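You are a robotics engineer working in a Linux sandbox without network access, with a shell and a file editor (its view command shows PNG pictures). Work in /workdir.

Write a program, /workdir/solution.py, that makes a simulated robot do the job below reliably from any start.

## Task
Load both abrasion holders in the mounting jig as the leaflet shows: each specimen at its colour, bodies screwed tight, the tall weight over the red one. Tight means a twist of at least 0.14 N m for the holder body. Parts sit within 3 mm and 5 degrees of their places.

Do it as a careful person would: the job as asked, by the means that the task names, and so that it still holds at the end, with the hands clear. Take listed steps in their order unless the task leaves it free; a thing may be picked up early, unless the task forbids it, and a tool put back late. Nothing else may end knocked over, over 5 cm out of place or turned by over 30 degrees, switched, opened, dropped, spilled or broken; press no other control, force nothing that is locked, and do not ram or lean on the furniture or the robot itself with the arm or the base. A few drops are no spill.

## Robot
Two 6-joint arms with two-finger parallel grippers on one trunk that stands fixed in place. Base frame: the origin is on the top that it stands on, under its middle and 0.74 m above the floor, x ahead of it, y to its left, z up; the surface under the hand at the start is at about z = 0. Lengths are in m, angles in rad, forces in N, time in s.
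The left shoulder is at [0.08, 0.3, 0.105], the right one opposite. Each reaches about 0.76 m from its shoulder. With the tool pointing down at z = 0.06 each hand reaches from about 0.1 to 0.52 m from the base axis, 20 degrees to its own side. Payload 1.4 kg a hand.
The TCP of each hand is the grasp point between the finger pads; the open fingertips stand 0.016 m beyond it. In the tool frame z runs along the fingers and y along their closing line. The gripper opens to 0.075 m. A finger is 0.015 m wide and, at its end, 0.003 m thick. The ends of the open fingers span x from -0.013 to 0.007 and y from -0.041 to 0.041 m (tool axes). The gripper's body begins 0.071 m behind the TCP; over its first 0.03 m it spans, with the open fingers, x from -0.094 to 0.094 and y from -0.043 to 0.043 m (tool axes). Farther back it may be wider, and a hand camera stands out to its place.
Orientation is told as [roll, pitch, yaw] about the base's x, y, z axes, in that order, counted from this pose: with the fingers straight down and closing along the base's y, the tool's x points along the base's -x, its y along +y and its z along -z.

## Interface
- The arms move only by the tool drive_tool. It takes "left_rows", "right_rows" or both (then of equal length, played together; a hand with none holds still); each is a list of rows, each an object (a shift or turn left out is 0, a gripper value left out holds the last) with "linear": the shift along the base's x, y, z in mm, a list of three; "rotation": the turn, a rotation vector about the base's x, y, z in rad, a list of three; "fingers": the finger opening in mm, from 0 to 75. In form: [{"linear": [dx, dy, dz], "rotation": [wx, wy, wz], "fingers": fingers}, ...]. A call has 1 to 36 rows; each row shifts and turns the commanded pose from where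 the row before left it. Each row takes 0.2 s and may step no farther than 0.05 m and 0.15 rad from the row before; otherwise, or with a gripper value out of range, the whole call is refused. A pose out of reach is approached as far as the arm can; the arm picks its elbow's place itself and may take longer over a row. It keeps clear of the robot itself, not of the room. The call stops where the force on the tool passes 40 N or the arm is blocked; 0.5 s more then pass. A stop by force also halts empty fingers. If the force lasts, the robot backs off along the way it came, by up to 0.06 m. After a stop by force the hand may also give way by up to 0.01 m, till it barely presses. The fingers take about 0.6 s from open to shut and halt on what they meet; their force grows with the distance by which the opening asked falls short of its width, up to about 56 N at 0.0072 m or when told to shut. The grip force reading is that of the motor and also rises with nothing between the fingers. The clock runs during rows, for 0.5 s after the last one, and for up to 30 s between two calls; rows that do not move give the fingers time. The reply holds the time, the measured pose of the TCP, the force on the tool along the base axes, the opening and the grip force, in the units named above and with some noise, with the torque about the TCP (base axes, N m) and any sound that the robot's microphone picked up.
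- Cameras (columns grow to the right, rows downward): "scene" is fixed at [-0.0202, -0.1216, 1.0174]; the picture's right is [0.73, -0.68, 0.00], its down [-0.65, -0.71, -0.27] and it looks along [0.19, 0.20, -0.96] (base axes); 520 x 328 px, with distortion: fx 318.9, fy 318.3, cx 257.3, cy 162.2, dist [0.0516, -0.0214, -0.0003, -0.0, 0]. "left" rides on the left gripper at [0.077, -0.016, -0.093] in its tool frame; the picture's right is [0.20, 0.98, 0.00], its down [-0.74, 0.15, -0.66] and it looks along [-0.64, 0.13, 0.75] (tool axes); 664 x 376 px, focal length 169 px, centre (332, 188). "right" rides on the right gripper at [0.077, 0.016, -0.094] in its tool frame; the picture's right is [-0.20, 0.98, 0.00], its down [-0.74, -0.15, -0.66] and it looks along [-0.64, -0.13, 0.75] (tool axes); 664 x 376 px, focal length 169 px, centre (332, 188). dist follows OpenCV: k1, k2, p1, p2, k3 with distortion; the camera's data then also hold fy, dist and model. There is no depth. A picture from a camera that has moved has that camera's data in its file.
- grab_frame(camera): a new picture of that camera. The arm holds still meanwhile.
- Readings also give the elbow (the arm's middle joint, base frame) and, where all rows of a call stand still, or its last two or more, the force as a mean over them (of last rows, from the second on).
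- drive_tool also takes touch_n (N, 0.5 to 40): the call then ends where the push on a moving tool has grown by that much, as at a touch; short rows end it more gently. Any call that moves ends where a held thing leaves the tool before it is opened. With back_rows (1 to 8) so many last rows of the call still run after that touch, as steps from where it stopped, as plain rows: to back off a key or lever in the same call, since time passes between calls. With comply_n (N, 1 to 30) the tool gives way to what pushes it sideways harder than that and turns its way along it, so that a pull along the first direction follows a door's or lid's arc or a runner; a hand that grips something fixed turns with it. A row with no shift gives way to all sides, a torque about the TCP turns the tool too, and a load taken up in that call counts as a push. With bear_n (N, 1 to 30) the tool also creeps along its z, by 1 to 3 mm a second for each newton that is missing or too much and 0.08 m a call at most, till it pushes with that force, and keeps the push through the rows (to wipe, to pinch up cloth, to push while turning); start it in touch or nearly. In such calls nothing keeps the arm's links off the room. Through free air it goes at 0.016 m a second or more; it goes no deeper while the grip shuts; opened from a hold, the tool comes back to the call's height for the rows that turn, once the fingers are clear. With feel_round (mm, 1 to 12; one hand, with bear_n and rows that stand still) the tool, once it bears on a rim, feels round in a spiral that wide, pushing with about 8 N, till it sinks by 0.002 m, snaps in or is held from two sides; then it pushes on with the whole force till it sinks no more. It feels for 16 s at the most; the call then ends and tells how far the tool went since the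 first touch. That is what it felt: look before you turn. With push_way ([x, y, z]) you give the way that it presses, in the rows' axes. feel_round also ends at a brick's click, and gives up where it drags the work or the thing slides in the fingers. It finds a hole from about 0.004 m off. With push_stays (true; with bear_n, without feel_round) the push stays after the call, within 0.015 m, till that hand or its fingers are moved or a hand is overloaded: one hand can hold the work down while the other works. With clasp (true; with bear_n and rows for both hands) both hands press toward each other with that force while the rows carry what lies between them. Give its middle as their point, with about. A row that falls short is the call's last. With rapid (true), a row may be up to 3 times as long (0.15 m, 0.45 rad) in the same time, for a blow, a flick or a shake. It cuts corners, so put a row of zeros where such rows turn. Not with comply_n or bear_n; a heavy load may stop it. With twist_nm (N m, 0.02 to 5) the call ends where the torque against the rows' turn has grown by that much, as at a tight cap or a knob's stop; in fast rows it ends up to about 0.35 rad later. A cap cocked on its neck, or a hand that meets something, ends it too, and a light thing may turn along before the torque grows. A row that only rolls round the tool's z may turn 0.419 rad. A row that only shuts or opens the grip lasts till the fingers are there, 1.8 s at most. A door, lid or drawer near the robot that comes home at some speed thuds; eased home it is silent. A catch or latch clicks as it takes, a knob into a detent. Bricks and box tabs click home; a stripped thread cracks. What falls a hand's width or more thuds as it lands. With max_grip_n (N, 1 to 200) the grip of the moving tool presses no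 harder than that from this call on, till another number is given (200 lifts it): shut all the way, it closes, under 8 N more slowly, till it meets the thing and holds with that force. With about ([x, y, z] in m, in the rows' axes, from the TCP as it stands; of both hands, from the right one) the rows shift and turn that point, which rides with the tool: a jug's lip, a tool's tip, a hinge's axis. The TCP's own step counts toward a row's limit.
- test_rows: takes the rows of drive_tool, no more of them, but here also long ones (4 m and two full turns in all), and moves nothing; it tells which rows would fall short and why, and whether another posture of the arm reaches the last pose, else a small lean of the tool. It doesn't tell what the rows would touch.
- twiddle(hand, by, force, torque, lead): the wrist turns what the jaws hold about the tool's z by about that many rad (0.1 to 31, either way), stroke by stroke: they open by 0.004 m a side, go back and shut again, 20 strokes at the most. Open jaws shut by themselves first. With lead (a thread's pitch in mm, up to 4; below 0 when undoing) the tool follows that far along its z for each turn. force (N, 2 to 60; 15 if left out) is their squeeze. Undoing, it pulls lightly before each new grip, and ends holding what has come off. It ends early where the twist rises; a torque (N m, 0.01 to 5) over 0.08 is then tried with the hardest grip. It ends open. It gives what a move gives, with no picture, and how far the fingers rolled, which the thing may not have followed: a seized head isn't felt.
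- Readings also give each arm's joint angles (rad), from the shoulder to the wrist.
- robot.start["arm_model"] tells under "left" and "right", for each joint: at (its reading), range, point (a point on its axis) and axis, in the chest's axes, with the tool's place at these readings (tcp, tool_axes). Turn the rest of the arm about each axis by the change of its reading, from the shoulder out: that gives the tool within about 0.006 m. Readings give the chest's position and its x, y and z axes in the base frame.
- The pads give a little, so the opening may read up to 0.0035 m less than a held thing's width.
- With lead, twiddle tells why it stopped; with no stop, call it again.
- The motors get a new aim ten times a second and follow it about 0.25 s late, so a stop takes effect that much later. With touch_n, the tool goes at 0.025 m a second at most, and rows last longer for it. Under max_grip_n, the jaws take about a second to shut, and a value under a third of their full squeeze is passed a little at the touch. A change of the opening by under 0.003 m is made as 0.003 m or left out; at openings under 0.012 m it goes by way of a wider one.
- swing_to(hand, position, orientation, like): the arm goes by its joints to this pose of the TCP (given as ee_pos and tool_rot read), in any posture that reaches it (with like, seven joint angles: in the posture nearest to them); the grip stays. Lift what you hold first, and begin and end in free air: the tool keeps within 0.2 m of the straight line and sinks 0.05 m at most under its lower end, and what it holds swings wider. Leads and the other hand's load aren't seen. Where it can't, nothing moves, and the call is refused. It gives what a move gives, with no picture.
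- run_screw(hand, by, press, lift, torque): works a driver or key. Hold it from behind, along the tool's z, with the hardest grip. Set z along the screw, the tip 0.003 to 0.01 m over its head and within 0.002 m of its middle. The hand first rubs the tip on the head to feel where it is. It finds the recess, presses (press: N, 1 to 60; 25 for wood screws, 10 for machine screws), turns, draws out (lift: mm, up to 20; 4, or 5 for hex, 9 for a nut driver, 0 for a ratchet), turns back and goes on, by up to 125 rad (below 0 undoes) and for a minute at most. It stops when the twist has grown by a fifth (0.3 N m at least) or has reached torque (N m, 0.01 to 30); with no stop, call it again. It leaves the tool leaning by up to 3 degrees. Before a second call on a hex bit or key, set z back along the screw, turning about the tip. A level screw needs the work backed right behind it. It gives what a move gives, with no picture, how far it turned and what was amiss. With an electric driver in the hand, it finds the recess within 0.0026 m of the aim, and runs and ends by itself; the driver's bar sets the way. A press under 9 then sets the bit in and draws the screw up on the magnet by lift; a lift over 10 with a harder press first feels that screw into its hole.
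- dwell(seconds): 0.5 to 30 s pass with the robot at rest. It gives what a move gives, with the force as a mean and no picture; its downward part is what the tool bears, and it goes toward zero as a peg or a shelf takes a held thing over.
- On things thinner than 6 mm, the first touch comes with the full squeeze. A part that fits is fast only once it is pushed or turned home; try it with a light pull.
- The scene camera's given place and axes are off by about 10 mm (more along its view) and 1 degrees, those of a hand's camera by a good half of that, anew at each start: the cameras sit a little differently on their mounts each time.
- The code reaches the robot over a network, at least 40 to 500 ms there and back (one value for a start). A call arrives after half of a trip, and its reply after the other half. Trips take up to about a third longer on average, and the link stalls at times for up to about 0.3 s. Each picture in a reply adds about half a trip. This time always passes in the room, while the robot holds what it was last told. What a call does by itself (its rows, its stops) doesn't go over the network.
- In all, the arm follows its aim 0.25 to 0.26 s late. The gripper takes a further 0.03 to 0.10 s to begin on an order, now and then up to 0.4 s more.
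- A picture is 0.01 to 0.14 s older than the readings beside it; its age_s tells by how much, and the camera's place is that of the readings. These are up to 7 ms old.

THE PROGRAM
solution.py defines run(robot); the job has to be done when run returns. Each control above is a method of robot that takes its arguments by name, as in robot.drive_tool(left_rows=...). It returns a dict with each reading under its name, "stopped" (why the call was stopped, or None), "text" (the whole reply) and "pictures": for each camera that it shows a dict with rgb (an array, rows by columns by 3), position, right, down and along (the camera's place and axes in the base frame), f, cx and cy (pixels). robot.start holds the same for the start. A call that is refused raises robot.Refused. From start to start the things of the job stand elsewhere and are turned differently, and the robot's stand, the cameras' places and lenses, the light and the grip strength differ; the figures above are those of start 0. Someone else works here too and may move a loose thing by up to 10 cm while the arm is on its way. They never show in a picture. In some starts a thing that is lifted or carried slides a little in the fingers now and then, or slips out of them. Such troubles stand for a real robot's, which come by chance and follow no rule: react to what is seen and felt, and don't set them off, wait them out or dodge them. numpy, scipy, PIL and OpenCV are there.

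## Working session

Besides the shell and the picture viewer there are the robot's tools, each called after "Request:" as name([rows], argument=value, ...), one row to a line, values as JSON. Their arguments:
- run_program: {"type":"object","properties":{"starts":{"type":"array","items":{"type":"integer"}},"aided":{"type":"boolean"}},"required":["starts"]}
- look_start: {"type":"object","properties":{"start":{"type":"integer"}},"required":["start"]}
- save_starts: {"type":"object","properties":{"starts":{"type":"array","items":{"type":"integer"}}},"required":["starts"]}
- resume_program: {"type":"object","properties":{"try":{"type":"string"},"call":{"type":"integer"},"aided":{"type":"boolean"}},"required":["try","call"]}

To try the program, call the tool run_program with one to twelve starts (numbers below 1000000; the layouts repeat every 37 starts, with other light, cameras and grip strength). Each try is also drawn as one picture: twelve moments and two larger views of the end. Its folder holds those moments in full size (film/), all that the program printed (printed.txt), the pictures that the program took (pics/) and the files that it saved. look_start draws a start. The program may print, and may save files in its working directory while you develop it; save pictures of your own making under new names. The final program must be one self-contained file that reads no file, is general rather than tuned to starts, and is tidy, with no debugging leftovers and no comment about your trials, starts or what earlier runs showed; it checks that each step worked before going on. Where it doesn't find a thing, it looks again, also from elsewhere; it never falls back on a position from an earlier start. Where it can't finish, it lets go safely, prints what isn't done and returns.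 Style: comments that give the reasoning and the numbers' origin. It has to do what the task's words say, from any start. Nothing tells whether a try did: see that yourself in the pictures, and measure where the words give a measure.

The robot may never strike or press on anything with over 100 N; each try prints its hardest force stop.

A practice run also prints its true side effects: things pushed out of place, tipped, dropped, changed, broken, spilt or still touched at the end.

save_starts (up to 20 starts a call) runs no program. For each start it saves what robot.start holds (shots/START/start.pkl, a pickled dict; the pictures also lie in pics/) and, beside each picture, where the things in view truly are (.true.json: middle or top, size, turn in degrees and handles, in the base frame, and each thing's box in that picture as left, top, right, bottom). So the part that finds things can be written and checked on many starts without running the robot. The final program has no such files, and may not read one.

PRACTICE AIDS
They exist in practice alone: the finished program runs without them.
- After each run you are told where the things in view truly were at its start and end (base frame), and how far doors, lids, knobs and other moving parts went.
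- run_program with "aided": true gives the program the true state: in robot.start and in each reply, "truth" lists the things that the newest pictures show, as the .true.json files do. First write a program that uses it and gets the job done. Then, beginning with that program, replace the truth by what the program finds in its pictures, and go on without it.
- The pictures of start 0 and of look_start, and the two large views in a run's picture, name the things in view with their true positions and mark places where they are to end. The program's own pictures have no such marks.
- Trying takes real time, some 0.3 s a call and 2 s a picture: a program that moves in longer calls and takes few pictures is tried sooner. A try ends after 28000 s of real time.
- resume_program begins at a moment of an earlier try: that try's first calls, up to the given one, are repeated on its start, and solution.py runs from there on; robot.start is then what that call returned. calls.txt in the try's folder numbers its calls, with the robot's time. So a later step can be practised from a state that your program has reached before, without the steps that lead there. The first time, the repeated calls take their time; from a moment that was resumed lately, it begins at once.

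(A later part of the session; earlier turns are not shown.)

```bash
cd /workdir && grep -v "fit [jbr]\|fit ins\|settle" runs/021_start0/out.txt | cut -c1-170
```

```text
== ck 235 ('insert', 0)
  choose insert 0 0.654 ('left', array([0.65, 0.  , 0.  ]))
   gripped insert 0.013 56.0
    dipped insert 10.897 [-0.683  0.713] [ 0.015 -0.007] [-3.5, 2.8, 4.9]
    wrung insert 5.807 [ 0.641 -0.762] [-0.004  0.005] [5.7, -3.3, 3.5]
    seen insert 5.892 [ 0.447 -0.689] [-0.004  0.008] [5.7, -3.3, 3.5]
    placed insert 7.049 [-0.703 -0.837] [0.011 0.018] [-0.4, -0.8, -4.0]
      TRUE holder insert {'centre': [0.186, -0.195, 0.01], 'yaw': 155.0, 'tilt': 0, 'foot_top_z': [0.0, 0.02]}
      TRUE holder insert {'centre': [0.289, 0.165, 0.029], 'yaw': 104.0, 'tilt': 0, 'foot_top_z': [0.018, 0.039]}
== ck 267 ('insert', 1)
  choose insert 1 1.067 ('left', array([0.95, 0.12, 0.24]))
   gripped insert 0.013 56.0
    dipped insert 10.348 [-0.575  0.562] [ 0.007 -0.008] [0.8, -0.7, 1.7]
    wrung insert 6.684 [ 1.253 -1.593] [-0.011  0.016] [-0.5, 0.1, -1.1]
    seen insert 6.422 [ 0.905 -1.512] [-0.011  0.018] [-0.5, 0.1, -1.1]
    placed insert 7.551 [ 0.334 -0.643] [-0.015  0.012] [0.6, -0.8, -2.9]
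      TRUE holder insert {'centre': [0.29, 0.054, 0.029], 'yaw': 178.0, 'tilt': 0, 'foot_top_z': [0.019, 0.039]}
      TRUE holder insert {'centre': [0.289, 0.165, 0.029], 'yaw': 104.0, 'tilt': 0, 'foot_top_z': [0.018, 0.039]}
== ck 292 ('body', 0)
  choose body 0 0.058 ('left', array([0.03, 0.03, 0.12]))
   gripped body 0.022 55.8
    dipped body 12.909 [-0.274  0.174] [ 0.001 -0.   ] [-0.4, 0.8, 0.3]
    seen body 12.804 [-0.439 -0.107] [0.001 0.002] [-0.4, 0.8, 0.3]
    placed body 11.29 [ 0.036 -0.269] [ 0.009 -0.012] [-1.0, -0.7, -3.7]
   stroke 3.3 (np.float64(7.4095865315812866), np.float64(4.109586531581288))
    turned 3.3 10.777 [0.07 0.1  0.05 0.09 0.1  0.06 0.11 0.05 0.07 0.1  0.08]
    turned 6.6 9.923 [0.08 0.07 0.09 0.07 0.08 0.06 0.08 0.08 0.12 0.12 0.1  0.03]
    turned 9.9 9.25 [0.03 0.06 0.1  0.07 0.12 0.05 0.08 0.08 0.09 0.08 0.08 0.08]
    turned 12.86 8.562 [0.18 0.23 0.24 0.27 0.25 0.34 0.3  0.28 0.48 0.31 0.46 0.77]
      TRUE holder body {'centre': [0.17, -0.076, 0.024], 'yaw': -55.0, 'tilt': 0, 'foot_top_z': [0.0, 0.048]}
      TRUE holder body {'centre': [0.29, 0.165, 0.045], 'yaw': 112.0, 'tilt': 0, 'foot_top_z': [0.021, 0.069]}
== ck 396 ('body', 1)
  choose body 1 0.001 ('left', array([0., 0., 0.]))
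   gripped body 0.023 56.1
    dipped body 12.912 [ 0.012 -0.04 ] [-0.001 -0.002] [0.9, 0.8, 0.5]
    seen body 12.84 [-0.136 -0.07 ] [-0.001 -0.002] [0.9, 0.8, 0.5]
    placed body 11.095 [ 0.178 -0.081] [ 0.014 -0.005] [0.3, -2.2, -3.2]
   stroke 3.3 (np.float64(7.08233729683235), np.float64(3.7823372968323503))
    turned 3.3 10.476 [0.1  0.07 0.1  0.04 0.06 0.08 0.07 0.08 0.07 0.08 0.11]
    turned 6.6 9.509 [0.11 0.09 0.04 0.07 0.1  0.09 0.11 0.08 0.08 0.07 0.07 0.12]
    turned 9.9 8.694 [0.12 0.08 0.12 0.02 0.1  0.08 0.1  0.07 0.08 0.06 0.06 0.07]
    turned 12.68 8.557 [0.07 0.09 0.09 0.08 0.07 0.1  0.11 0.09 0.13 0.29 0.46 0.59]
      TRUE holder body {'centre': [0.29, 0.055, 0.045], 'yaw': -20.0, 'tilt': 0, 'foot_top_z': [0.021, 0.069]}
      TRUE holder body {'centre': [0.29, 0.165, 0.045], 'yaw': 112.0, 'tilt': 0, 'foot_top_z': [0.021, 0.069]}
== ck 496 ('spindle', 0)
  choose spindle 0 0.391 ('left', array([0.39, 0.  , 0.  ]))
      fit spindle 0.32 104 0.7 True
      fit spindle 0.33 106 1.9 True
      fit spindle 0.37 108 1.2 True
   gripped spindle 0.017 56.2
      fit spindle 0.30 113 3.1 True
      fit spindle 0.33 112 1.2 True
      fit spindle 0.33 112 1.4 True
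      fit spindle 0.34 112 0.7 True
    dipped spindle 51.188 [-0.977  0.317] [0.01  0.002] [-0.9, 2.6, -1.0]
    lowered spindle 32.201 [-0.415  0.218] [ 0.005 -0.002] [3.7, -0.8, 5.6]
      fit spindle 0.29 84 0.9 True
    seen spindle 31.769 [-0.449  0.184] [ 0.006 -0.001] [3.7, -0.8, 5.6]
      fit spindle 0.45 100 2.3 True
    placed spindle 30.469 [0. 0.] [ 0.03  -0.008] [0.2, -0.5, -4.0]
      TRUE holder spindle {'centre': [0.29, 0.165, 0.094], 'yaw': -120.0, 'tilt': 0, 'foot_top_z': [0.047, 0.142]}
      TRUE holder spindle {'centre': [0.411, 0.285, 0.058], 'yaw': -91.0, 'tilt': 0, 'foot_top_z': [0.01, 0.105]}
== ck 520 ('spindle', 1)
  choose spindle 1 0.409 ('left', array([0.38, 0.03, 0.12]))
      fit spindle 0.34 107 1.0 True
      fit spindle 0.34 107 1.6 True
      fit spindle 0.40 108 1.7 True
   gripped spindle 0.017 56.2
      fit spindle 0.25 113 1.1 True
      fit spindle 0.20 113 0.6 True
      fit spindle 0.25 113 0.6 True
      fit spindle 0.22 113 0.3 True
      fit spindle 0.23 113 0.1 True
    dipped spindle 50.756 [-0.247 -0.049] [ 0.001 -0.004] [-2.2, 2.2, -0.6]
    lowered spindle 34.837 [-0.341 -0.286] [ 0.002 -0.002] [2.2, -4.1, 7.9]
      fit spindle 0.24 87 0.6 True
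    seen spindle 34.621 [-0.319 -0.3  ] [ 0.002 -0.002] [2.2, -4.1, 7.9]
      fit spindle 0.41 104 2.4 True
    placed spindle 30.658 [0. 0.] [ 0.041 -0.019] [1.6, -2.6, -2.8]
      TRUE holder spindle {'centre': [0.29, 0.165, 0.094], 'yaw': -120.0, 'tilt': 0, 'foot_top_z': [0.047, 0.142]}
      TRUE holder spindle {'centre': [0.29, 0.055, 0.094], 'yaw': -135.0, 'tilt': 0, 'foot_top_z': [0.047, 0.142]}
== ck 546 ('weight', 0)
  choose low weight 0 1.761 ('left', array([1.65, 0.12, 0.24]))
      fit low weight 0.61 78 0.7 True
      fit low weight 0.51 77 1.2 True
      fit low weight 0.52 77 1.5 True
   gripped low weight 0.054 56.3
      fit low weight 0.50 60 0.9 True
      fit low weight 0.44 62 1.1 True
      fit spindle 0.26 58 2.2 True
      fit low weight 0.45 62 0.4 True
      fit low weight 0.41 62 0.6 True
    dipped low weight 115.335 [0.035 0.296] [ 0.019 -0.009] [-1.2, 1.9, -1.6]
    lowered low weight 88.03 [-2.349  1.448] [-0.009  0.007] [2.5, 0.9, 4.4]
    wrung low weight 87.963 [-1.637  0.143] [-0.01   0.008] [-2.3, 2.0, 3.3]
      fit low weight 0.44 53 0.5 True
    seen low weight 88.088 [-1.83  -0.019] [-0.009  0.009] [-2.3, 2.0, 3.3]
      fit low weight 0.61 68 2.9 True
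    placed low weight 86.61 [0. 0.] [ 0.007 -0.006] [-4.7, 2.3, -4.0]
      TRUE low loading weight {'centre': [0.291, 0.164, 0.111], 'yaw': -97.0, 'tilt': 0, 'foot_top_z': [0.101, 0.121]}
      TRUE tall loading weight {'centre': [0.294, -0.097, 0.016], 'yaw': -47.0, 'tilt': 0, 'foot_top_z': [0.0, 0.031]}
== ck 569 ('weight', 1)
  choose tall weight 1 0.783 ('left', array([0.67, 0.12, 0.24]))
      fit tall weight 0.63 85 0.7 True
      fit tall weight 0.60 85 2.1 True
      fit tall weight 0.53 84 1.1 True
   gripped tall weight 0.054 56.3
      fit tall weight 0.53 68 1.2 True
      fit tall weight 0.51 67 0.4 True
      fit spindle 0.25 60 2.0 True
      fit tall weight 0.51 67 0.9 True
      fit tall weight 0.50 67 0.7 True
      fit tall weight 0.50 67 0.7 True
      fit tall weight 0.50 67 0.7 True
    dipped tall weight 74.797 [ 4.702 -2.221] [ 0.072 -0.082] [-0.3, 0.0, -4.4]
      fit tall weight -0.02 51 0.4 False
    seen tall weight 73.812 [ 4.256 -2.694] [ 0.074 -0.081] [-0.3, 0.0, -4.4]
      fit tall weight 0.21 74 3.8 False
    placed tall weight 80.975 [0. 0.] [ 0.037 -0.018] [-6.3, 4.9, -2.4]
      TRUE low loading weight {'centre': [0.291, 0.164, 0.111], 'yaw': -97.0, 'tilt': 0, 'foot_top_z': [0.101, 0.121]}
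      TRUE tall loading weight {'centre': [0.444, -0.009, 0.016], 'yaw': 32.0, 'tilt': 0, 'foot_top_z': [0.0, 0.031]}
== ck 628 end
```

```bash
cd /workdir && ls && ls runs | tail -20 && wc -l src/*.py dev/*.py
```

```text
dev
pics
runs
shots
solution.py
src
start0
tmp
008_start23
008_start24
008_start25
008_start29
008_start35
008_start9
009_start4
009_start7
010_start0
011_start0
012_start0
013_start0
014_start0
015_start0
016_start0
017_start0
018_start0
019_start0
020_start0
021_start0
   251 src/a_base.py
   185 src/b_shapes.py
   288 src/c_vision.py
   179 src/d_scene.py
   173 src/e_arm.py
   122 src/f_plan.py
   339 src/g_job.py
    43 dev/arm0.py
    59 dev/ba.py
    22 dev/base.py
    12 dev/build.py
    31 dev/edge0.py
    64 dev/harness.py
    72 dev/jigfit.py
    29 dev/kin.py
    46 dev/replay.py
    41 dev/tools.py
    22 dev/util.py
    15 dev/zm.py
    35 dev/zoom.py
  2028 total
```

```bash
cd /workdir && cat src/g_job.py
```

```text
from f_plan import *  # dev


# ---------------------------------------------------------------------------- the job

# Where each kind belongs, in mm over the pocket's floor: the height of its underside when it is
# home, when it meets what guides it, and when it may be let go; and how well (mm) it is aimed.
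Seat = namedtuple("Seat", "home rim entry release aim")
SEATS = {
    "ring": Seat(0, 5, 4.5, 2.3, 0.7),
    "specimen": Seat(2, 19, 18, 20.5, 0.6),
    "foam": Seat(4, 18.5, 17.5, 20, 0.6),
    "insert": Seat(7, 16, 15, 9.5, 0.5),
    "body": Seat(11.4, 16, 14.5, 13, 0.5),
    "spindle": Seat(27, 56.4, 55, 35, 0.6),
    "low weight": Seat(81, 122, 120, 84, 0.8),
    "tall weight": Seat(81, 122, 120, 84, 0.8),
}
POCKETS = np.array([[-55, 8, 12], [55, 8, 12]]) * MM
DISCS = ("specimen", "foam")
SURVEY = ((1.1, 0.2, 0.23, 0.3), (0.45, 0.2, 0.23, 0.3), (-0.15, 0.2, 0.23, 0.3), (-0.65, 0.2, 0.23, 0.3),
          (-1.1, 0.2, 0.23, 0.3), (-1.1, 0.17, 0.16, 0), (-0.35, 0.17, 0.16, 0), (0.5, 0.17, 0.16, 0))
PARKED = 0.9


class Job:
    def __init__(self, robot):
        self.belief = Belief()
        self.arms = [Arm(robot, name, self.belief) for name in ("left", "right")]
        self.scene = Scene(self.belief, self.arms)
        self.planner = Planner(self.scene, self.arms)
        self.stacks = [[], []]      # what has been put at each of the jig's two places

    # ------------------------------------------------------------------------ getting about

    def travel(self, arm, goal, opening=None):
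        for other in self.arms:
            if other is not arm and not other.parked:
                self.park(other)
        load = None
        if arm.held:
            load = arm.held.shape.corners[::3] @ arm.held.R.T + arm.held.p
        path = self.planner.route(arm, goal, max(arm.posture.opening, opening or 0), load)
        arm.parked = False
        arm.move(path, rest=4, fingers=opening)

    def park(self, arm):
        arm.move(self.planner.route(arm, self.planner.hub(arm, PARKED), arm.posture.opening))
        arm.parked = True

    def look(self, arm, *things):
        """Take a picture, place the camera by jig and board, and tell which of the things it shows."""
        view = arm.look()
        for plate in (self.scene.jig, self.scene.board):
            if plate.parent:
                self.scene.locate(view, plate)
        return view, [self.scene.locate(view, thing) for thing in things]

    # ------------------------------------------------------------------------ the survey

    def wake(self, arm):
        """Lift the hand straight over the spindles that it may straddle, then draw it in."""
        p, R, _, _ = arm.chain.forward(arm.posture.q)
        away = p - arm.chain.foot
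        bearing = np.arctan2(away[1], away[0])
        for tilt in (0.3, 0.45, 0.15, 0.6, 0):
            leaning = turn(about_z(bearing) @ [0, -tilt, 0]) @ R
            if arm.chain.room(arm.chain.inverse(np.r_[p[:2], 0.18], leaning, arm.posture.q)[0]) > 0.05:
                break
        arm.move(arm.line(np.r_[p[:2], 0.18], leaning))
        arm.synchronise()
        arm.move([self.planner.hub(arm, bearing * np.sign(arm.chain.foot[1])), self.planner.hub(arm, PARKED)])
        arm.parked = True

    def measure_fingers(self, view):
        for finger in view.hand[:2]:
            fit = view.fit(finger)
            if fit.quality > 0.4:
                view.accept(fit)

    def survey(self):
        scene, views = self.scene, []
        for arm in self.arms:
            self.wake(arm)
        for arm in self.arms:
            own = []
            for pose, opening in zip(SURVEY, (75, 50, 25, 25, 50, 25, 25, 75)):
                arm.move([self.planner.hub(arm, *pose)], rest=4, fingers=opening * MM)
                own.append(arm.look())
                self.measure_fingers(own[-1])
            arm.move([self.planner.hub(arm, PARKED)])
            first = scene.find_plate(scene.jig, own)
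            if not first:
                raise Trouble("the jig isn't found")
            for view in sorted(own, key=lambda view: np.abs(view.posture.q - first.posture.q).sum()):
                scene.recall(view)
            views += own
        if not scene.find_plate(scene.board, views):
            raise Trouble("the board isn't found")
        scene.stock_board()
        for view in views:
            scene.recall(view)
        scene.find_leaflet(views)
        scene.find_parts(views)
        for arm in self.arms:
            self.belief.reset(arm.drift, arm.DRIFT)

    # ------------------------------------------------------------------------ one part

    def seat(self, kind, station, height):
        """The pose, at a height in mm, on the axis of what guides that kind to its place."""
        jig, stack = self.scene.jig.frame(), self.stacks[station]
        floor = jig.p + jig.R @ POCKETS[station]
        if kind == "ring":
            return floor + height * MM * UP, jig.R
        guide = self.guide(kind, station).frame()
        return guide.p + guide.R[:, 2] * (floor[2] + height * MM - guide.p[2]), jig.R

    def guide(self, kind, station):
        stack = self.stacks[station]
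        return stack[0] if kind in (*DISCS, "insert", "body") else stack[-1] if stack else self.scene.jig

    def height(self, part, station):
        """How high (mm) the part is over its station's floor."""
        return (part.frame().p - self.seat("ring", station, 0)[0])[2] / MM

    def delivery(self, arm, kind, grips, station):
        seat = SEATS[kind]
        low = min(seat.entry, seat.release) - 1
        return self.planner.stances(arm, kind, grips, *self.seat(kind, station, low), (seat.entry + 16 - low) * MM,
                                    HOLDS[kind].narrow * MM, [self.scene.jig, *self.stacks[station]])

    def choose(self, part, station):
        """The arm and the grip that suit both the part's place and its seat."""
        kind, hold = part.kind, HOLDS[part.kind]
        pairs = [grip_for(kind, tilt, yaw) for tilt in TILTS for yaw in (np.radians([0, 15, 30, 45]) if kind == "ring" else [0])]
        grips = tuple(np.array(column) for column in zip(*pairs))
        frame, best = part.frame(), (np.inf,)
        for arm in self.arms:
            take, turned = self.planner.stances(arm, kind, grips, frame.p, about_z(yaw_of(frame.R)), hold.lift * MM,
                                                hold.wide * MM, [part, self.scene.jig, *self.stacks[station]])
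            give, _ = self.delivery(arm, kind, grips, station)
            i = (take + give).argmin()
            if take[i] + give[i] < best[0]:
                best = take[i] + give[i], arm, pairs[i], yaw_of(turned[i]) - yaw_of(frame.R), take[i], give[i], TILTS[i * len(TILTS) // len(pairs)]
        print("  choose", kind, station, best[0], best[1:] and (best[1].name, np.round(best[4:], 2)))  # dev
        if len(best) == 1:
            raise Trouble(f"no arm can take the {kind} to its place")
        return best[1:4]

    def pick(self, arm, part, grip, yaw):
        hold = HOLDS[part.kind]

        def pose(rise):
            frame = part.frame()
            gripped = frame.p + (frame.R[:, 2] - UP) * hold.tips * MM
            return tool_pose(grip, gripped + rise * UP, about_z(yaw_of(frame.R) + yaw))

        self.travel(arm, arm.reach(*pose(hold.lift * MM))[0], hold.wide * MM)
        for rise in (hold.lift * MM, 0.012):
            if rise < hold.lift * MM:
                arm.move(arm.line(*pose(rise)), pace=0.5, rest=3)
            view, (seen,) = self.look(arm, part)
            if not seen:
                raise Trouble(f"the {part.kind} isn't where it was")
        arm.move(arm.line(*pose(0.002)), pace=0.4, rest=3)
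        arm.settle(*pose(0), part.frame().p + UP * hold.tips * MM, (0.0012, 0.0014, 0.03, 0.06))
        self.look(arm, part)
        arm.fingers(0, hold.force)
        print("   gripped", part.kind, arm.posture.opening, arm.reply[arm.name + "_finger_force"])  # dev
        if abs(arm.posture.opening - hold.width * MM) > 0.005:
            arm.fingers(hold.wide * MM)
            raise Trouble(f"the fingers didn't close on the {part.kind}")
        self.take_hold(arm, part)
        self.lift(arm, hold.lift * MM)
        self.look(arm, part)

    def lift(self, arm, rise):
        tool = arm.frame()
        arm.move(arm.line(tool.p + rise * UP, tool.R), pace=0.5, rest=3)

    def take_hold(self, arm, part):
        part.hand_over(arm, [0.001, 0.0003, 0.001, 0.008, 0.02, 0.03 * (part.kind == "ring")])
        # Closing has brought the gripped place to the middle between the fingers.
        part.p[1] -= (part.p + part.R @ UP * (HOLDS[part.kind].tips + 4) * MM)[1]
        arm.held = part
        arm.posture = arm.posture._replace(payload=HOLDS[part.kind].mass)

    def in_hand(self, arm):
        tool, own = arm.frame(), arm.held.frame()
        return (own.p - tool.p) @ tool.R, tool.R.T @ own.R

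    def descend(self, arm, station, goal):
        """Lower the held part by the shoulder alone; tell whether it got down to that height (mm)."""
        for least in (2, 4.5, 6):       # 4 mm more than it follows are about 4 N
            height = self.height(arm.held, station)
            arm.move([arm.dip(arm.posture.q, max(height - goal + 1.5, least) * MM)], pace=0.15, rest=3, free=False)
            if self.height(arm.held, station) < goal:
                return True
            if least > 2 and height - self.height(arm.held, station) < 0.7:
                break
        return False

    def place(self, arm, station):
        part, stack = arm.held, self.stacks[station]
        kind, hold, seat = part.kind, HOLDS[part.kind], SEATS[part.kind]
        guide = self.guide(kind, station)
        cost, turned = self.delivery(arm, kind, tuple(g[None] for g in self.in_hand(arm)), station)
        if np.isinf(cost[0]):
            raise Trouble(f"the {kind} can't be brought to its place as it is held")
        yaw = yaw_of(turned[0]) - yaw_of(self.scene.jig.frame().R)

        def pose(height, twist=0.0):
            p, R = self.seat(kind, station, height)
            return tool_pose(self.in_hand(arm), p, about_z(yaw_of(R) + yaw + twist))

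        def wring():
            """Press with about 5 to 9 N and twist: a close fit binds except at some angles."""
            depth = max(self.height(part, station) - 12, seat.home - 7)
            twists = np.r_[np.linspace(0, 0.26, 3), np.linspace(0.13, -0.26, 4)]
            arm.move(arm.reach(*pose(depth, twists), arm.posture.q)[0], pace=0.35, rest=3, free=False)
            report("wrung")  # dev

        def report(label):  # dev
            print("   ", label, kind, self.height(part, station), (part.frame().p - self.seat(kind, station, self.height(part, station))[0])[:2] / MM, part.frame().R[:2, 2], arm.reply[arm.name + "_wrist_force"])  # dev

        self.travel(arm, arm.reach(*pose(seat.entry + 16))[0])
        self.look(arm, part, *stack[:1], *stack[4:])
        for _ in range(4):
            arm.move([arm.dip(arm.reach(*pose(seat.entry), arm.posture.q)[0], -0.007)], pace=0.4, rest=3)
            for _ in range(4):
                self.look(arm, part)
                within = (seat.aim * MM, 0.003, 0.025, 0.025 if kind == "ring" else 0.2)
                if arm.settle(*pose(seat.entry), self.seat(kind, station, seat.entry)[0], within, gap=0.006)[0]:
                    break
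            inside = seat.release if kind in DISCS else max(seat.release, seat.entry - 3)
            entered = self.descend(arm, station, inside)
            report("dipped")  # dev
            if kind == "insert" or not (entered or kind in ("ring", *DISCS)):
                wring()
            if self.height(part, station) < inside or kind in DISCS:
                break
            # It stands on the rim, which tells its height better than the pictures did.
            own, under = part.frame(), guide.frame()
            J = (np.r_[UP, np.cross(own.p, UP)] @ (own.J - under.J))[None]
            self.belief.measure(J, [(seat.rim - self.height(part, station)) * MM], 0.0007)
            report("blocked")  # dev
        else:
            raise Trouble(f"the {kind} doesn't go into its place")
        if self.height(part, station) > seat.release and kind not in DISCS:
            arm.move(arm.line(*pose(seat.release - 5)), pace=0.25, rest=3, free=False)
            report("lowered")  # dev
            if self.height(part, station) > seat.release:
                wring()
        self.look(arm, part)
        report("seen")  # dev
        arm.posture = arm.posture._replace(payload=0.0)
        arm.relax()
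        arm.fingers(hold.narrow * MM)
        arm.held = None
        p, R = self.seat(kind, station, seat.home)
        under = guide.frame()
        part.put(guide, (p - under.p) @ under.R, np.eye(3), [0.001, 0.001, 0.002, 0.04, 0.04, 0.05 * (kind == "ring")])
        stack.append(part)
        self.lift(arm, 0.02 if kind != "spindle" else 0.01)
        if kind != "ring":
            self.belief.loosen(stack[0].entries, lying(0.0005, 0.02))
        self.look(arm, *dict.fromkeys([stack[0], part]))
        report("placed")  # dev

    def stroke(self, arm, station):
        """The grip on the body's skirt, and the yaws between which the arm can turn it farthest."""
        yaws = np.arange(0, 4 * np.pi, np.pi / 24)
        at, best = self.stacks[station][-1].frame().p, (0,)
        for tilt in TILTS[:5]:
            grip = grip_for("skirt", tilt)
            q, room = arm.reach(*tool_pose(grip, at, about_z(yaws)))
            able = (room > 0.08) & (q[:, 2] > 0.5)
            able &= self.planner.clearance(arm, q, HOLDS["skirt"].wide * MM, [self.scene.jig, *self.stacks[station]]) > 0.005
            ends = np.flatnonzero(np.diff(np.r_[0, able, 0])).reshape(-1, 2) - [0, 1]
            for low, high in yaws[ends]:
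                length = min(high - low, 3.3)
                if length - 3 * tilt > best[0]:
                    best = length - 3 * tilt, grip, (low + high + length) / 2, (low + high - length) / 2
        if len(best) == 1:
            raise Trouble(f"the {arm.name} arm has no room to turn the body")
        print("   stroke", best[0], best[2:])  # dev
        return best[1:]

    def screw(self, arm, station):
        """Turn the body by its skirt, stroke by stroke, until the thread's end stops it."""
        ring, body = self.stacks[station][0], self.stacks[station][-1]
        skirt = HOLDS["skirt"]
        grip, first, last = self.stroke(arm, station)

        def pose(yaw, rise=0.0):
            return tool_pose(grip, body.frame().p + rise * UP, about_z(yaw))

        def arc(start, end, rise=0.0):
            return arm.reach(*pose(np.linspace(start, end, int(abs(end - start) / 0.1) + 2)[1:], rise))[0]

        arm.fingers(skirt.wide * MM)
        self.travel(arm, arm.reach(*pose(first, 0.025))[0], skirt.wide * MM)
        self.look(arm, body)
        arm.move(arm.line(*pose(first, 0.002)), pace=0.4, rest=3)
        twists, turned, step = [], 0.0, 0.3
        while turned < 6 * np.pi:
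            arm.settle(*pose(first), body.frame().p, (0.0015, 0.002, 0.03, 0.1))
            arm.fingers(0, skirt.force)
            yaw = first + wrap(yaw_of(arm.frame().R @ grip[1]) - first)
            while yaw - step > last - 0.1 and max(twists, default=0) < 0.5:
                arm.move(arc(yaw, yaw - step, -0.003), rest=0, free=False)
                yaw, turned = yaw - step, turned + step
                twists.append(arm.reply[arm.name + "_ft_torque"][2])
                step = 0.04 if twists[-1] > np.median(twists[:20]) + 0.08 else 0.3
            arm.relax()
            arm.fingers(skirt.wide * MM)
            self.belief.loosen(ring.entries, lying(0.0005, 0.02))
            self.belief.loosen(body.entries, [0, 0, 0.001, 0, 0, 0])
            self.look(arm, body)
            print("    turned", turned, self.height(body, station), np.round(twists[-12:], 2))  # dev
            if max(twists) >= 0.5:
                break
            arm.move(arc(yaw, first), rest=3)
        else:
            raise Trouble("the body doesn't get tight")
        self.lift(arm, 0.03)

    def load(self, part, station):
        arm, grip, yaw = self.choose(part, station)
        self.pick(arm, part, grip, yaw)
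        self.place(arm, station)
        if part.kind == "body":
            self.screw(arm, station)


def run(robot):
    job = Job(robot)
    job.survey()
```

```bash
cd /workdir && cat src/a_base.py src/e_arm.py
```

```text
"""Load two abrasion holders in their mounting jig, as the leaflet shows."""
from collections import namedtuple

import cv2
import numpy as np
from scipy.spatial import ConvexHull
from scipy.spatial.transform import Rotation

MM = 0.001
UP = np.array([0.0, 0.0, 1.0])
FINGERS_DOWN = np.diag([-1.0, 1.0, -1.0])   # the tool's axes at roll = pitch = yaw = 0


# ---------------------------------------------------------------------------- geometry

def turn(w):
    """Rotation matrices of rotation vectors."""
    w = np.asarray(w, float)
    return Rotation.from_rotvec(w.reshape(-1, 3)).as_matrix().reshape(w.shape + (3,))


def turn_of(R):
    """Rotation vectors of rotation matrices."""
    return Rotation.from_matrix(R.reshape(-1, 3, 3)).as_rotvec().reshape(R.shape[:-1])


def about_z(angle):
    return turn(np.multiply.outer(angle, UP))


def yaw_of(R):
    return np.arctan2(R[1, 0] - R[0, 1], R[0, 0] + R[1, 1])


def wrap(angle, period=2 * np.pi):
    return (angle + period / 2) % period - period / 2


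def unit(v):
    return v / (np.linalg.norm(v, axis=-1, keepdims=True) + 1e-12)


def apply(R, v):
    return (R @ v[..., None])[..., 0]


def twists(point, R):
    """Shifts along and turns about the axes R at a point, as six twists at the origin."""
    J = np.zeros((6, 6))
    J[:3, :3] = J[3:, 3:] = R
    J[:3, 3:] = np.cross(point, R.T).T
    return J


# A pose, with the twist that a change of each entry of the belief gives it.
Frame = namedtuple("Frame", "p R J")


def attach(parent, p, R, entries, belief):
    """The frame at (p, R) in the parent, corrected by six entries of the belief."""
    error = belief.x[entries]
    place = parent.p + parent.R @ (p + error[:3])
    J = parent.J.copy()
    J[:, entries] += twists(place, parent.R)
    return Frame(place, parent.R @ turn(error[3:]) @ R, J)


class Belief:
    """One Kalman filter over the errors of both arms and the poses of all things."""

    SIZE = 240

    def __init__(self):
        self.x = np.zeros(self.SIZE)
        self.P = np.zeros((self.SIZE, self.SIZE))
        self.used = 0

    def add(self, sigma):
        entries = np.arange(self.used, self.used + len(sigma))
        self.used += len(sigma)
        self.reset(entries, sigma)
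        return entries

    def reset(self, entries, sigma):
        self.fade(entries, np.zeros(len(entries)), sigma)

    def fade(self, entries, keep, sigma):
        """Keep a share of what is known of these entries; the rest is noise of size sigma."""
        self.x[entries] *= keep
        self.P[entries] *= keep[:, None]
        self.P[:, entries] *= keep
        self.P[entries, entries] += (1 - keep ** 2) * np.square(sigma)

    def loosen(self, entries, sigma):
        self.P[entries, entries] += np.square(sigma)

    def copy(self):
        return self.x.copy(), self.P.copy()

    def restore(self, copy):
        self.x, self.P = copy[0].copy(), copy[1].copy()

    def measure(self, J, miss, sigma):
        gain = np.linalg.solve(J @ self.P @ J.T + np.eye(len(J)) * sigma ** 2, J @ self.P).T
        self.x += gain @ miss
        self.P -= gain @ J @ self.P

    def frame(self, posture=None):
        """The table: the root of all frames."""
        return Frame(np.zeros(3), np.eye(3), np.zeros((6, self.SIZE)))


# ---------------------------------------------------------------------------- the arms' model

class Chain:
    """Kinematics of one arm as its readings tell them, for many postures at once."""

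    def __init__(self, model, chest):
        moving = [i for i, (low, high) in enumerate(model["range"]) if high > low]
        self.moving = moving
        self.zero = np.array(model["at"])[moving]
        self.limits = np.array(model["range"])[moving]
        self.points = np.array(model["point"])[moving] + chest
        self.axes = unit(np.array(model["axis"])[moving])
        self.tcp = np.array(model["tcp"]) + chest
        self.tool = Rotation.from_matrix(np.array(model["tool_axes"]).T).as_matrix()
        self.cross = np.cross(np.eye(3), self.axes[:, None])
        self.foot = self.points[0] * [1, 1, 0]

    def forward(self, q):
        """TCP, tool axes, and a point and the axis of each joint."""
        angle = (q - self.zero)[..., None, None]
        steps = np.eye(3) + np.sin(angle) * self.cross + (1 - np.cos(angle)) * (self.cross @ self.cross)
        R, shift, points, axes = np.eye(3), np.zeros(q.shape[:-1] + (3,)), [], []
        for i in range(6):
            points.append(R @ self.points[i] + shift)
            R = R @ steps[..., i, :, :]
            axes.append(R @ self.axes[i])
            shift = points[-1] - R @ self.points[i]
        return R @ self.tcp + shift, R @ self.tool, np.stack(points, -2), np.stack(axes, -2)

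    def inverse(self, p, R, seed=None):
        """Joint angles for tool poses (Newton's method), and which of them could be solved."""
        p = np.broadcast_to(p, np.broadcast_shapes(p.shape, R.shape[:-1]))
        if seed is None:
            # Elbow up and wrist unflipped, as the arm starts; turned toward the pose.
            away = p - self.foot
            bearing = np.arctan2(away[..., 1], away[..., 0])
            roll = wrap(bearing - np.arctan2(-R[..., 0, 1], R[..., 1, 1]))
            side = self.axes[0, 2]
            seed = np.stack(np.broadcast_arrays(side * bearing, 0.3, 1.3, 1.2, np.pi / 2, side * roll), -1)
        q = np.array(np.broadcast_to(seed, p.shape[:-1] + (6,)))
        for _ in range(14):
            at, axes_at, points, axes = self.forward(q)
            miss = np.concatenate([p - at, turn_of(R @ np.swapaxes(axes_at, -1, -2))], -1)
            if np.abs(miss).max() < 1e-6:
                break
            Jt = np.concatenate([np.cross(axes, at[..., None, :] - points), axes], -1)
            normal = Jt @ np.swapaxes(Jt, -1, -2) + 1e-6 * np.eye(6)
            step = np.linalg.solve(normal, Jt @ miss[..., None])[..., 0]
            q += step / np.maximum(1, np.abs(step).max(-1, keepdims=True) / 0.4)
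        return q, np.abs(miss).max(-1) < 1e-4

    def room(self, q):
        """The angle left to the nearest joint limit."""
        return np.minimum(q - self.limits[:, 0], self.limits[:, 1] - q).min(-1)

    def torques(self, q, payload=0.0):
        """Gravity's torque on each joint (N m), from rough masses at elbow, wrist and gripper."""
        p, R, points, axes = self.forward(q)
        torque = np.zeros(q.shape)
        for mass, place, carried_by in ((1.4, points[..., 2, :], 2), (1.0, points[..., 3, :], 3),
                                        (0.9, p + R @ [-0.035, 0, -0.11], 6), (payload, p, 6)):
            torque[..., :carried_by] -= 9.81 * mass * np.cross(axes, place[..., None, :] - points)[..., :carried_by, 2]
        return torque


# What is read of an arm at one moment; side tells which way each joint last moved (-1 to 1).
Posture = namedtuple("Posture", "arm q side opening payload")


class ArmModel:
    """Where a hand and its camera truly are, given the readings and the belief."""

    # What the fixed errors leave unexplained, per joint; it changes as the joint moves.
    DRIFT = np.array([1.2, 1.0, 1.0, 1.5, 2.0, 2.5]) * 1e-3

    def __init__(self, name, start, belief):
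        self.name, self.belief = name, belief
        self.chain = Chain(start["arm_model"][name], np.array([0, 0, round(start["chest position"][2], 3)]))
        p, R = self.read_pose(start)
        picture = start["pictures"][name]
        self.mount = R.T @ (picture["position"] - p), R.T @ camera_axes(picture)
        self.posture = Posture(self, self.chain.zero, np.zeros(6), start[name + "_gripper_width"], 0.0)
        # Priors: the hands lie 2 to 6 degrees from their readings, shared out over the joints'
        # zeros, their sag (rad per N m), their play and the stand; the cameras are 5 mm and
        # half a degree off on their mounts.
        self.offset = belief.add([0.025] * 6)
        self.sag = belief.add([0, 0.004, 0.005, 0.01, 0.01, 0.01])
        self.play = belief.add([0.002] * 6)
        self.stand = belief.add([0.008, 0.004, 0.003] + [0.015] * 3)
        self.lens = belief.add([0.005] * 3 + [0.007] * 3)
        self.drift = belief.add(self.DRIFT)

    def read_pose(self, reply):
        rot = Rotation.from_euler("xyz", reply[self.name + "_tool_rot"])
        return np.array(reply[self.name + "_ee_pos"]), rot.as_matrix() @ FINGERS_DOWN

    def errors(self, posture):
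        """The entries of the belief that add to the joints' readings, each with its factor."""
        return ((self.offset, 1), (self.sag, self.chain.torques(posture.q, posture.payload)),
                (self.play, -posture.side), (self.drift, 1))

    def bend(self, posture):
        return sum(self.belief.x[entries] * factor for entries, factor in self.errors(posture))

    def footing(self):
        return attach(self.belief.frame(), self.chain.foot, np.eye(3), self.stand, self.belief)

    def truly(self, posture):
        """Like Chain.forward, but with all that is known of the arm's errors."""
        stand, foot = self.footing(), self.chain.foot
        p, R, points, axes = self.chain.forward(posture.q + self.bend(posture))
        return stand.p + (p - foot) @ stand.R.T, stand.R @ R, stand.p + (points - foot) @ stand.R.T, axes @ stand.R.T

    def reach(self, p, R, seed=None):
        """The readings at which the tool truly has these poses, and the room left to the limits."""
        stand = self.footing()
        bent, solved = self.chain.inverse((p - stand.p) @ stand.R + self.chain.foot, stand.R.T @ R, seed)
        q = bent
        for _ in range(2):
            q = bent - self.bend(self.posture._replace(q=q))
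        return q, np.where(solved, self.chain.room(q), -1)

    def frame(self, posture=None):
        """The tool's true frame, now or in an earlier posture."""
        if posture is None or posture.arm is not self:
            posture = self.posture
        p, R, points, axes = self.truly(posture)
        J = self.footing().J
        for entries, factor in self.errors(posture):
            J[:, entries] = np.vstack([np.cross(points, axes).T, axes.T]) * factor
        return Frame(p, R, J)

    def camera(self, posture=None):
        return attach(self.frame(posture), *self.mount, self.lens, self.belief)


def camera_axes(picture):
    axes = np.array([picture["right"], picture["down"], picture["along"]]).T
    return Rotation.from_matrix(axes).as_matrix()
from d_scene import *  # dev


# ---------------------------------------------------------------------------- moving an arm

class Trouble(Exception):
    """A step didn't go as planned."""


class Arm(ArmModel):
    """Drives one arm in joint space, making up for the friction of its soft joints.

    A joint comes to rest short of its aim by a band (friction, against the way it last moved)
    plus a droop (gravity). Both are learnt from the readings and added to the next aim.
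    """

    # From ramps of the aim against the readings: half the width of each joint's dead band, and
    # how far from the wanted place a joint may stick after it has broken loose.
    BAND = np.array([5, 13, 10, 7, 7, 9]) * 1e-3
    SLIP = np.array([2, 5, 3.5, 2, 1.7, 2.5]) * 1e-3
    STIFFNESS = np.array([80, 80, 80, 10, 10, 10.0])     # N m per rad

    def __init__(self, robot, name, belief):
        super().__init__(name, robot.start, belief)
        self.robot, self.reply = robot, robot.start
        self.aim = self.posture.q.copy()
        self.droop, self.band = np.zeros(6), self.BAND.copy()
        self.held = None

    def note(self, q):
        """Take in new joint readings: the gears' play is taken up within about 3 mrad."""
        moved = q - self.posture.q
        self.belief.fade(self.drift, np.exp(-np.abs(moved) / 0.2 - np.abs(moved).max()), self.DRIFT)
        self.posture = self.posture._replace(q=q, side=(self.posture.side + moved / 0.003).clip(-1, 1))

    def call(self, control, **arguments):
        self.reply = getattr(self.robot, control)(**arguments)
        # The tool's pose is read more steadily than the joints, so these are reckoned from it.
        rough = np.array(self.reply[self.name + "_joint angles"])[self.chain.moving]
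        self.note(self.chain.inverse(*self.read_pose(self.reply), rough)[0])
        self.posture = self.posture._replace(opening=self.reply[self.name + "_gripper_width"])
        return self.reply

    def look(self):
        picture = self.robot.grab_frame(camera=self.name)["pictures"][self.name]
        R = camera_axes(picture) @ self.mount[1].T
        self.note(self.chain.inverse(picture["position"] - R @ self.mount[0], R, self.posture.q)[0])
        return View(picture, self.posture)

    def drive(self, aims, rest=2, fingers=None, **options):
        """Send the joints' aims, one a row, and let the arm settle for so many rows."""
        aims = np.clip(aims, self.chain.limits[:, 0] + 0.005, self.chain.limits[:, 1] - 0.005)
        p, R, _, _ = self.chain.forward(np.vstack([self.aim, aims]))
        rows = []
        for shift, w in zip(np.diff(p, axis=0), turn_of(R[1:] @ np.swapaxes(R[:-1], 1, 2))):
            parts = int(max(np.linalg.norm(shift) / 0.049, np.linalg.norm(w) / 0.149)) + 1     # a row's limits
            rows += [{"linear": (shift / MM / parts).tolist(), "rotation": (w / parts).tolist()} for _ in range(parts)]
        rows += [{"linear": [0, 0, 0]} for _ in range(rest)]
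        if fingers is not None:
            rows[0]["fingers"] = float(np.clip(fingers / MM, 0, 75))
        self.aim = aims[-1].copy()
        for first in range(0, len(rows), 36):
            reply = self.call("drive_tool", **{self.name + "_rows": rows[first:first + 36]}, **options)
            short = [key for key in reply if "out of reach" in key]
            if reply["stopped"] or short:
                # The robot has dropped the rest of the rows and now aims at about where it is.
                self.aim = self.posture.q.copy()
                raise Trouble(f"the {self.name} arm was stopped: {reply['stopped'] or reply[short[0]]}")

    def synchronise(self):
        """Rows are steps from the robot's last aim; an absolute move in free air tells that aim."""
        p, R, _, _ = self.chain.forward(self.posture.q)
        self.aim = self.posture.q.copy()
        angles = Rotation.from_matrix(R @ FINGERS_DOWN).as_euler("xyz")
        self.call("swing_to", hand=self.name, position=p.tolist(), orientation=angles.tolist())

    def lead(self, q):
        """By how much the aim has to lead the joints to carry the load, friction aside."""
        load = self.chain.torques(q, self.posture.payload) - self.chain.torques(q)
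        return self.droop - load / self.STIFFNESS

    def move(self, path, pace=1.0, rest=2, free=True, **options):
        """Go through the postures of a path. Only in free air can the lags be learnt."""
        start, aims = self.posture.q, []
        lag, way = self.aim - start - self.lead(start), np.zeros(6)
        for goal in path:
            p, R, _, _ = self.chain.forward(np.linspace(start, goal, 9))
            size = max(np.linalg.norm(np.diff(p, axis=0), axis=1).max() / 0.03,
                       np.linalg.norm(turn_of(R[1:] @ np.swapaxes(R[:-1], 1, 2)), axis=1).max() / 0.11)
            way = np.sign(goal - start) * (np.abs(goal - start) > 4e-4)
            lag = np.where(way, self.band * way, lag)
            steps = np.linspace(start, goal, int(8 * size / pace) + 2)[1:]
            aims += list(steps + self.lead(steps) + lag)
            start = goal
        before = self.posture.q
        self.drive(aims, rest, **options)
        if free:
            miss = (start - self.posture.q) * np.abs(way)
            if np.abs(start - before).max() > 0.06:     # another posture: mostly the droop is new
                self.droop += 0.5 * miss
                self.band += 0.1 * miss * way
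            else:
                stuck = np.abs(self.posture.q - before) < 0.3 * np.abs(start - before)
                miss = np.where(stuck, way * np.maximum(np.abs(miss), 0.003), miss)
                self.droop += 0.35 * miss
                self.band += 0.35 * miss * way
            self.band = self.band.clip(0.3 * self.BAND, 2.2 * self.BAND)

    def line(self, p, R):
        """Postures along the straight line from the tool's true pose to this one."""
        tool = self.frame()
        share = np.linspace(0, 1, int(np.linalg.norm(p - tool.p) / 0.02) + 2)[1:, None]
        path, room = self.reach(tool.p + share * (p - tool.p), turn(share * turn_of(R @ tool.R.T)) @ tool.R, self.posture.q)
        if room.min() < 0:
            raise Trouble(f"the {self.name} arm can't reach there")
        return path

    def dip(self, q, depth):
        """The posture in which the shoulder alone has lowered the tool by that much."""
        p, _, points, axes = self.chain.forward(q)
        return q + np.eye(6)[1] * depth / -np.cross(axes[1], p - points[1])[2]

    def settle(self, p, R, point, within, gap=0.0, tries=9):
        """Bring the tool to a pose, or to where a dip by gap will take it there.

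        The tolerances (sideways, height, lean, yaw) hold at the given point. As every joint that
        breaks loose adds an error of its own, only the most promising set of joints is moved.
        Returns whether the tool stood within the tolerances already, and whether it does now.
        """
        sets = np.array([[(k >> j) & 1 for j in range(6)] for k in range(1, 64)], bool)
        for attempt in range(tries + 1):
            goal, room = self.reach(p, R, self.posture.q)
            if room < 0:
                raise Trouble(f"the {self.name} arm can't reach there")
            _, _, points, axes = self.truly(self.posture._replace(q=goal))
            M = np.vstack([np.cross(axes, point - points).T, axes.T])
            if gap:
                # The shoulder's arc is exact, so a miss along it costs nothing but height.
                M[[0, 1, 3, 4, 5]] -= np.outer(M[[0, 1, 3, 4, 5], 1], M[2] / M[2, 1])
            M /= np.array(within)[[0, 0, 1, 2, 2, 3], None]
            miss = M @ (self.dip(goal, -gap) - self.posture.q)
            good = max(np.hypot(*miss[:2]), abs(miss[2]), np.hypot(*miss[3:5]), abs(miss[5])) < 1
            print("      settle", self.name, np.round(miss * np.array(within)[[0, 0, 1, 2, 2, 3]] * 1000, 1))  # dev
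            if good or attempt == tries:
                return good and attempt == 0, good
            A = M * sets[:, None]
            steps = np.linalg.solve(np.swapaxes(A, 1, 2) @ A + 1e-3 * np.eye(6), (miss @ A)[..., None])[..., 0]
            cost = ((steps @ M.T - miss) ** 2).sum(1) + 0.5 * ((A * self.SLIP) ** 2).sum((1, 2))
            self.move([self.posture.q + steps[cost.argmin()]], rest=3)

    def relax(self):
        """Take the push off whatever the tool touches, without moving it."""
        self.drive([self.posture.q + self.lead(self.posture.q)], rest=1)

    def fingers(self, opening, force=200):
        self.drive([self.aim], rest=3, fingers=opening, max_grip_n=force)

    def balls(self, q, opening, load=None):
        """Middles and radii of balls that cover hand, arm and load in these postures."""
        p, R, points, _ = self.truly(self.posture._replace(q=q))
        hand = [(x, side * (opening / MM + thick) / 2, z, thick / 2) for side in (1, -1)
                for z, thick, far, n in ((14.6, 2.8, -6, 3), (8, 4, -11, 3), (0, 5.5, -17, 4), (-10, 7.4, -24, 4),
                                         (-22, 12, -32, 4), (-36, 18, -40, 3), (-54, 25, -45, 3))
                for x in np.linspace(6.5 - thick / 2, far + thick / 2, n)]
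        hand += [(x, y, -90, 21) for x in (-73, -40, -7) for y in (-42, -14, 14, 42)]
        hand += [(-44, 0, -130, 42), (-44, 0, -170, 48), (40, 0, -108, 22), (*(self.mount[0] / MM + [5, 0, -8]), 24)]
        hand = np.array(hand) * MM
        if load is not None:
            hand = np.vstack([hand, np.c_[load, np.zeros(len(load))]])
        links = [points[..., a, :] + share * (points[..., a + 1, :] - points[..., a, :])
                 for a in (1, 2) for share in (0.2, 0.4, 0.6, 0.8, 1.0)]
        middles = np.concatenate([hand[:, :3] @ np.swapaxes(R, -1, -2) + p[..., None, :], np.stack(links, -2)], -2)
        return middles, np.r_[hand[:, 3], np.full(len(links), 0.048)]
```

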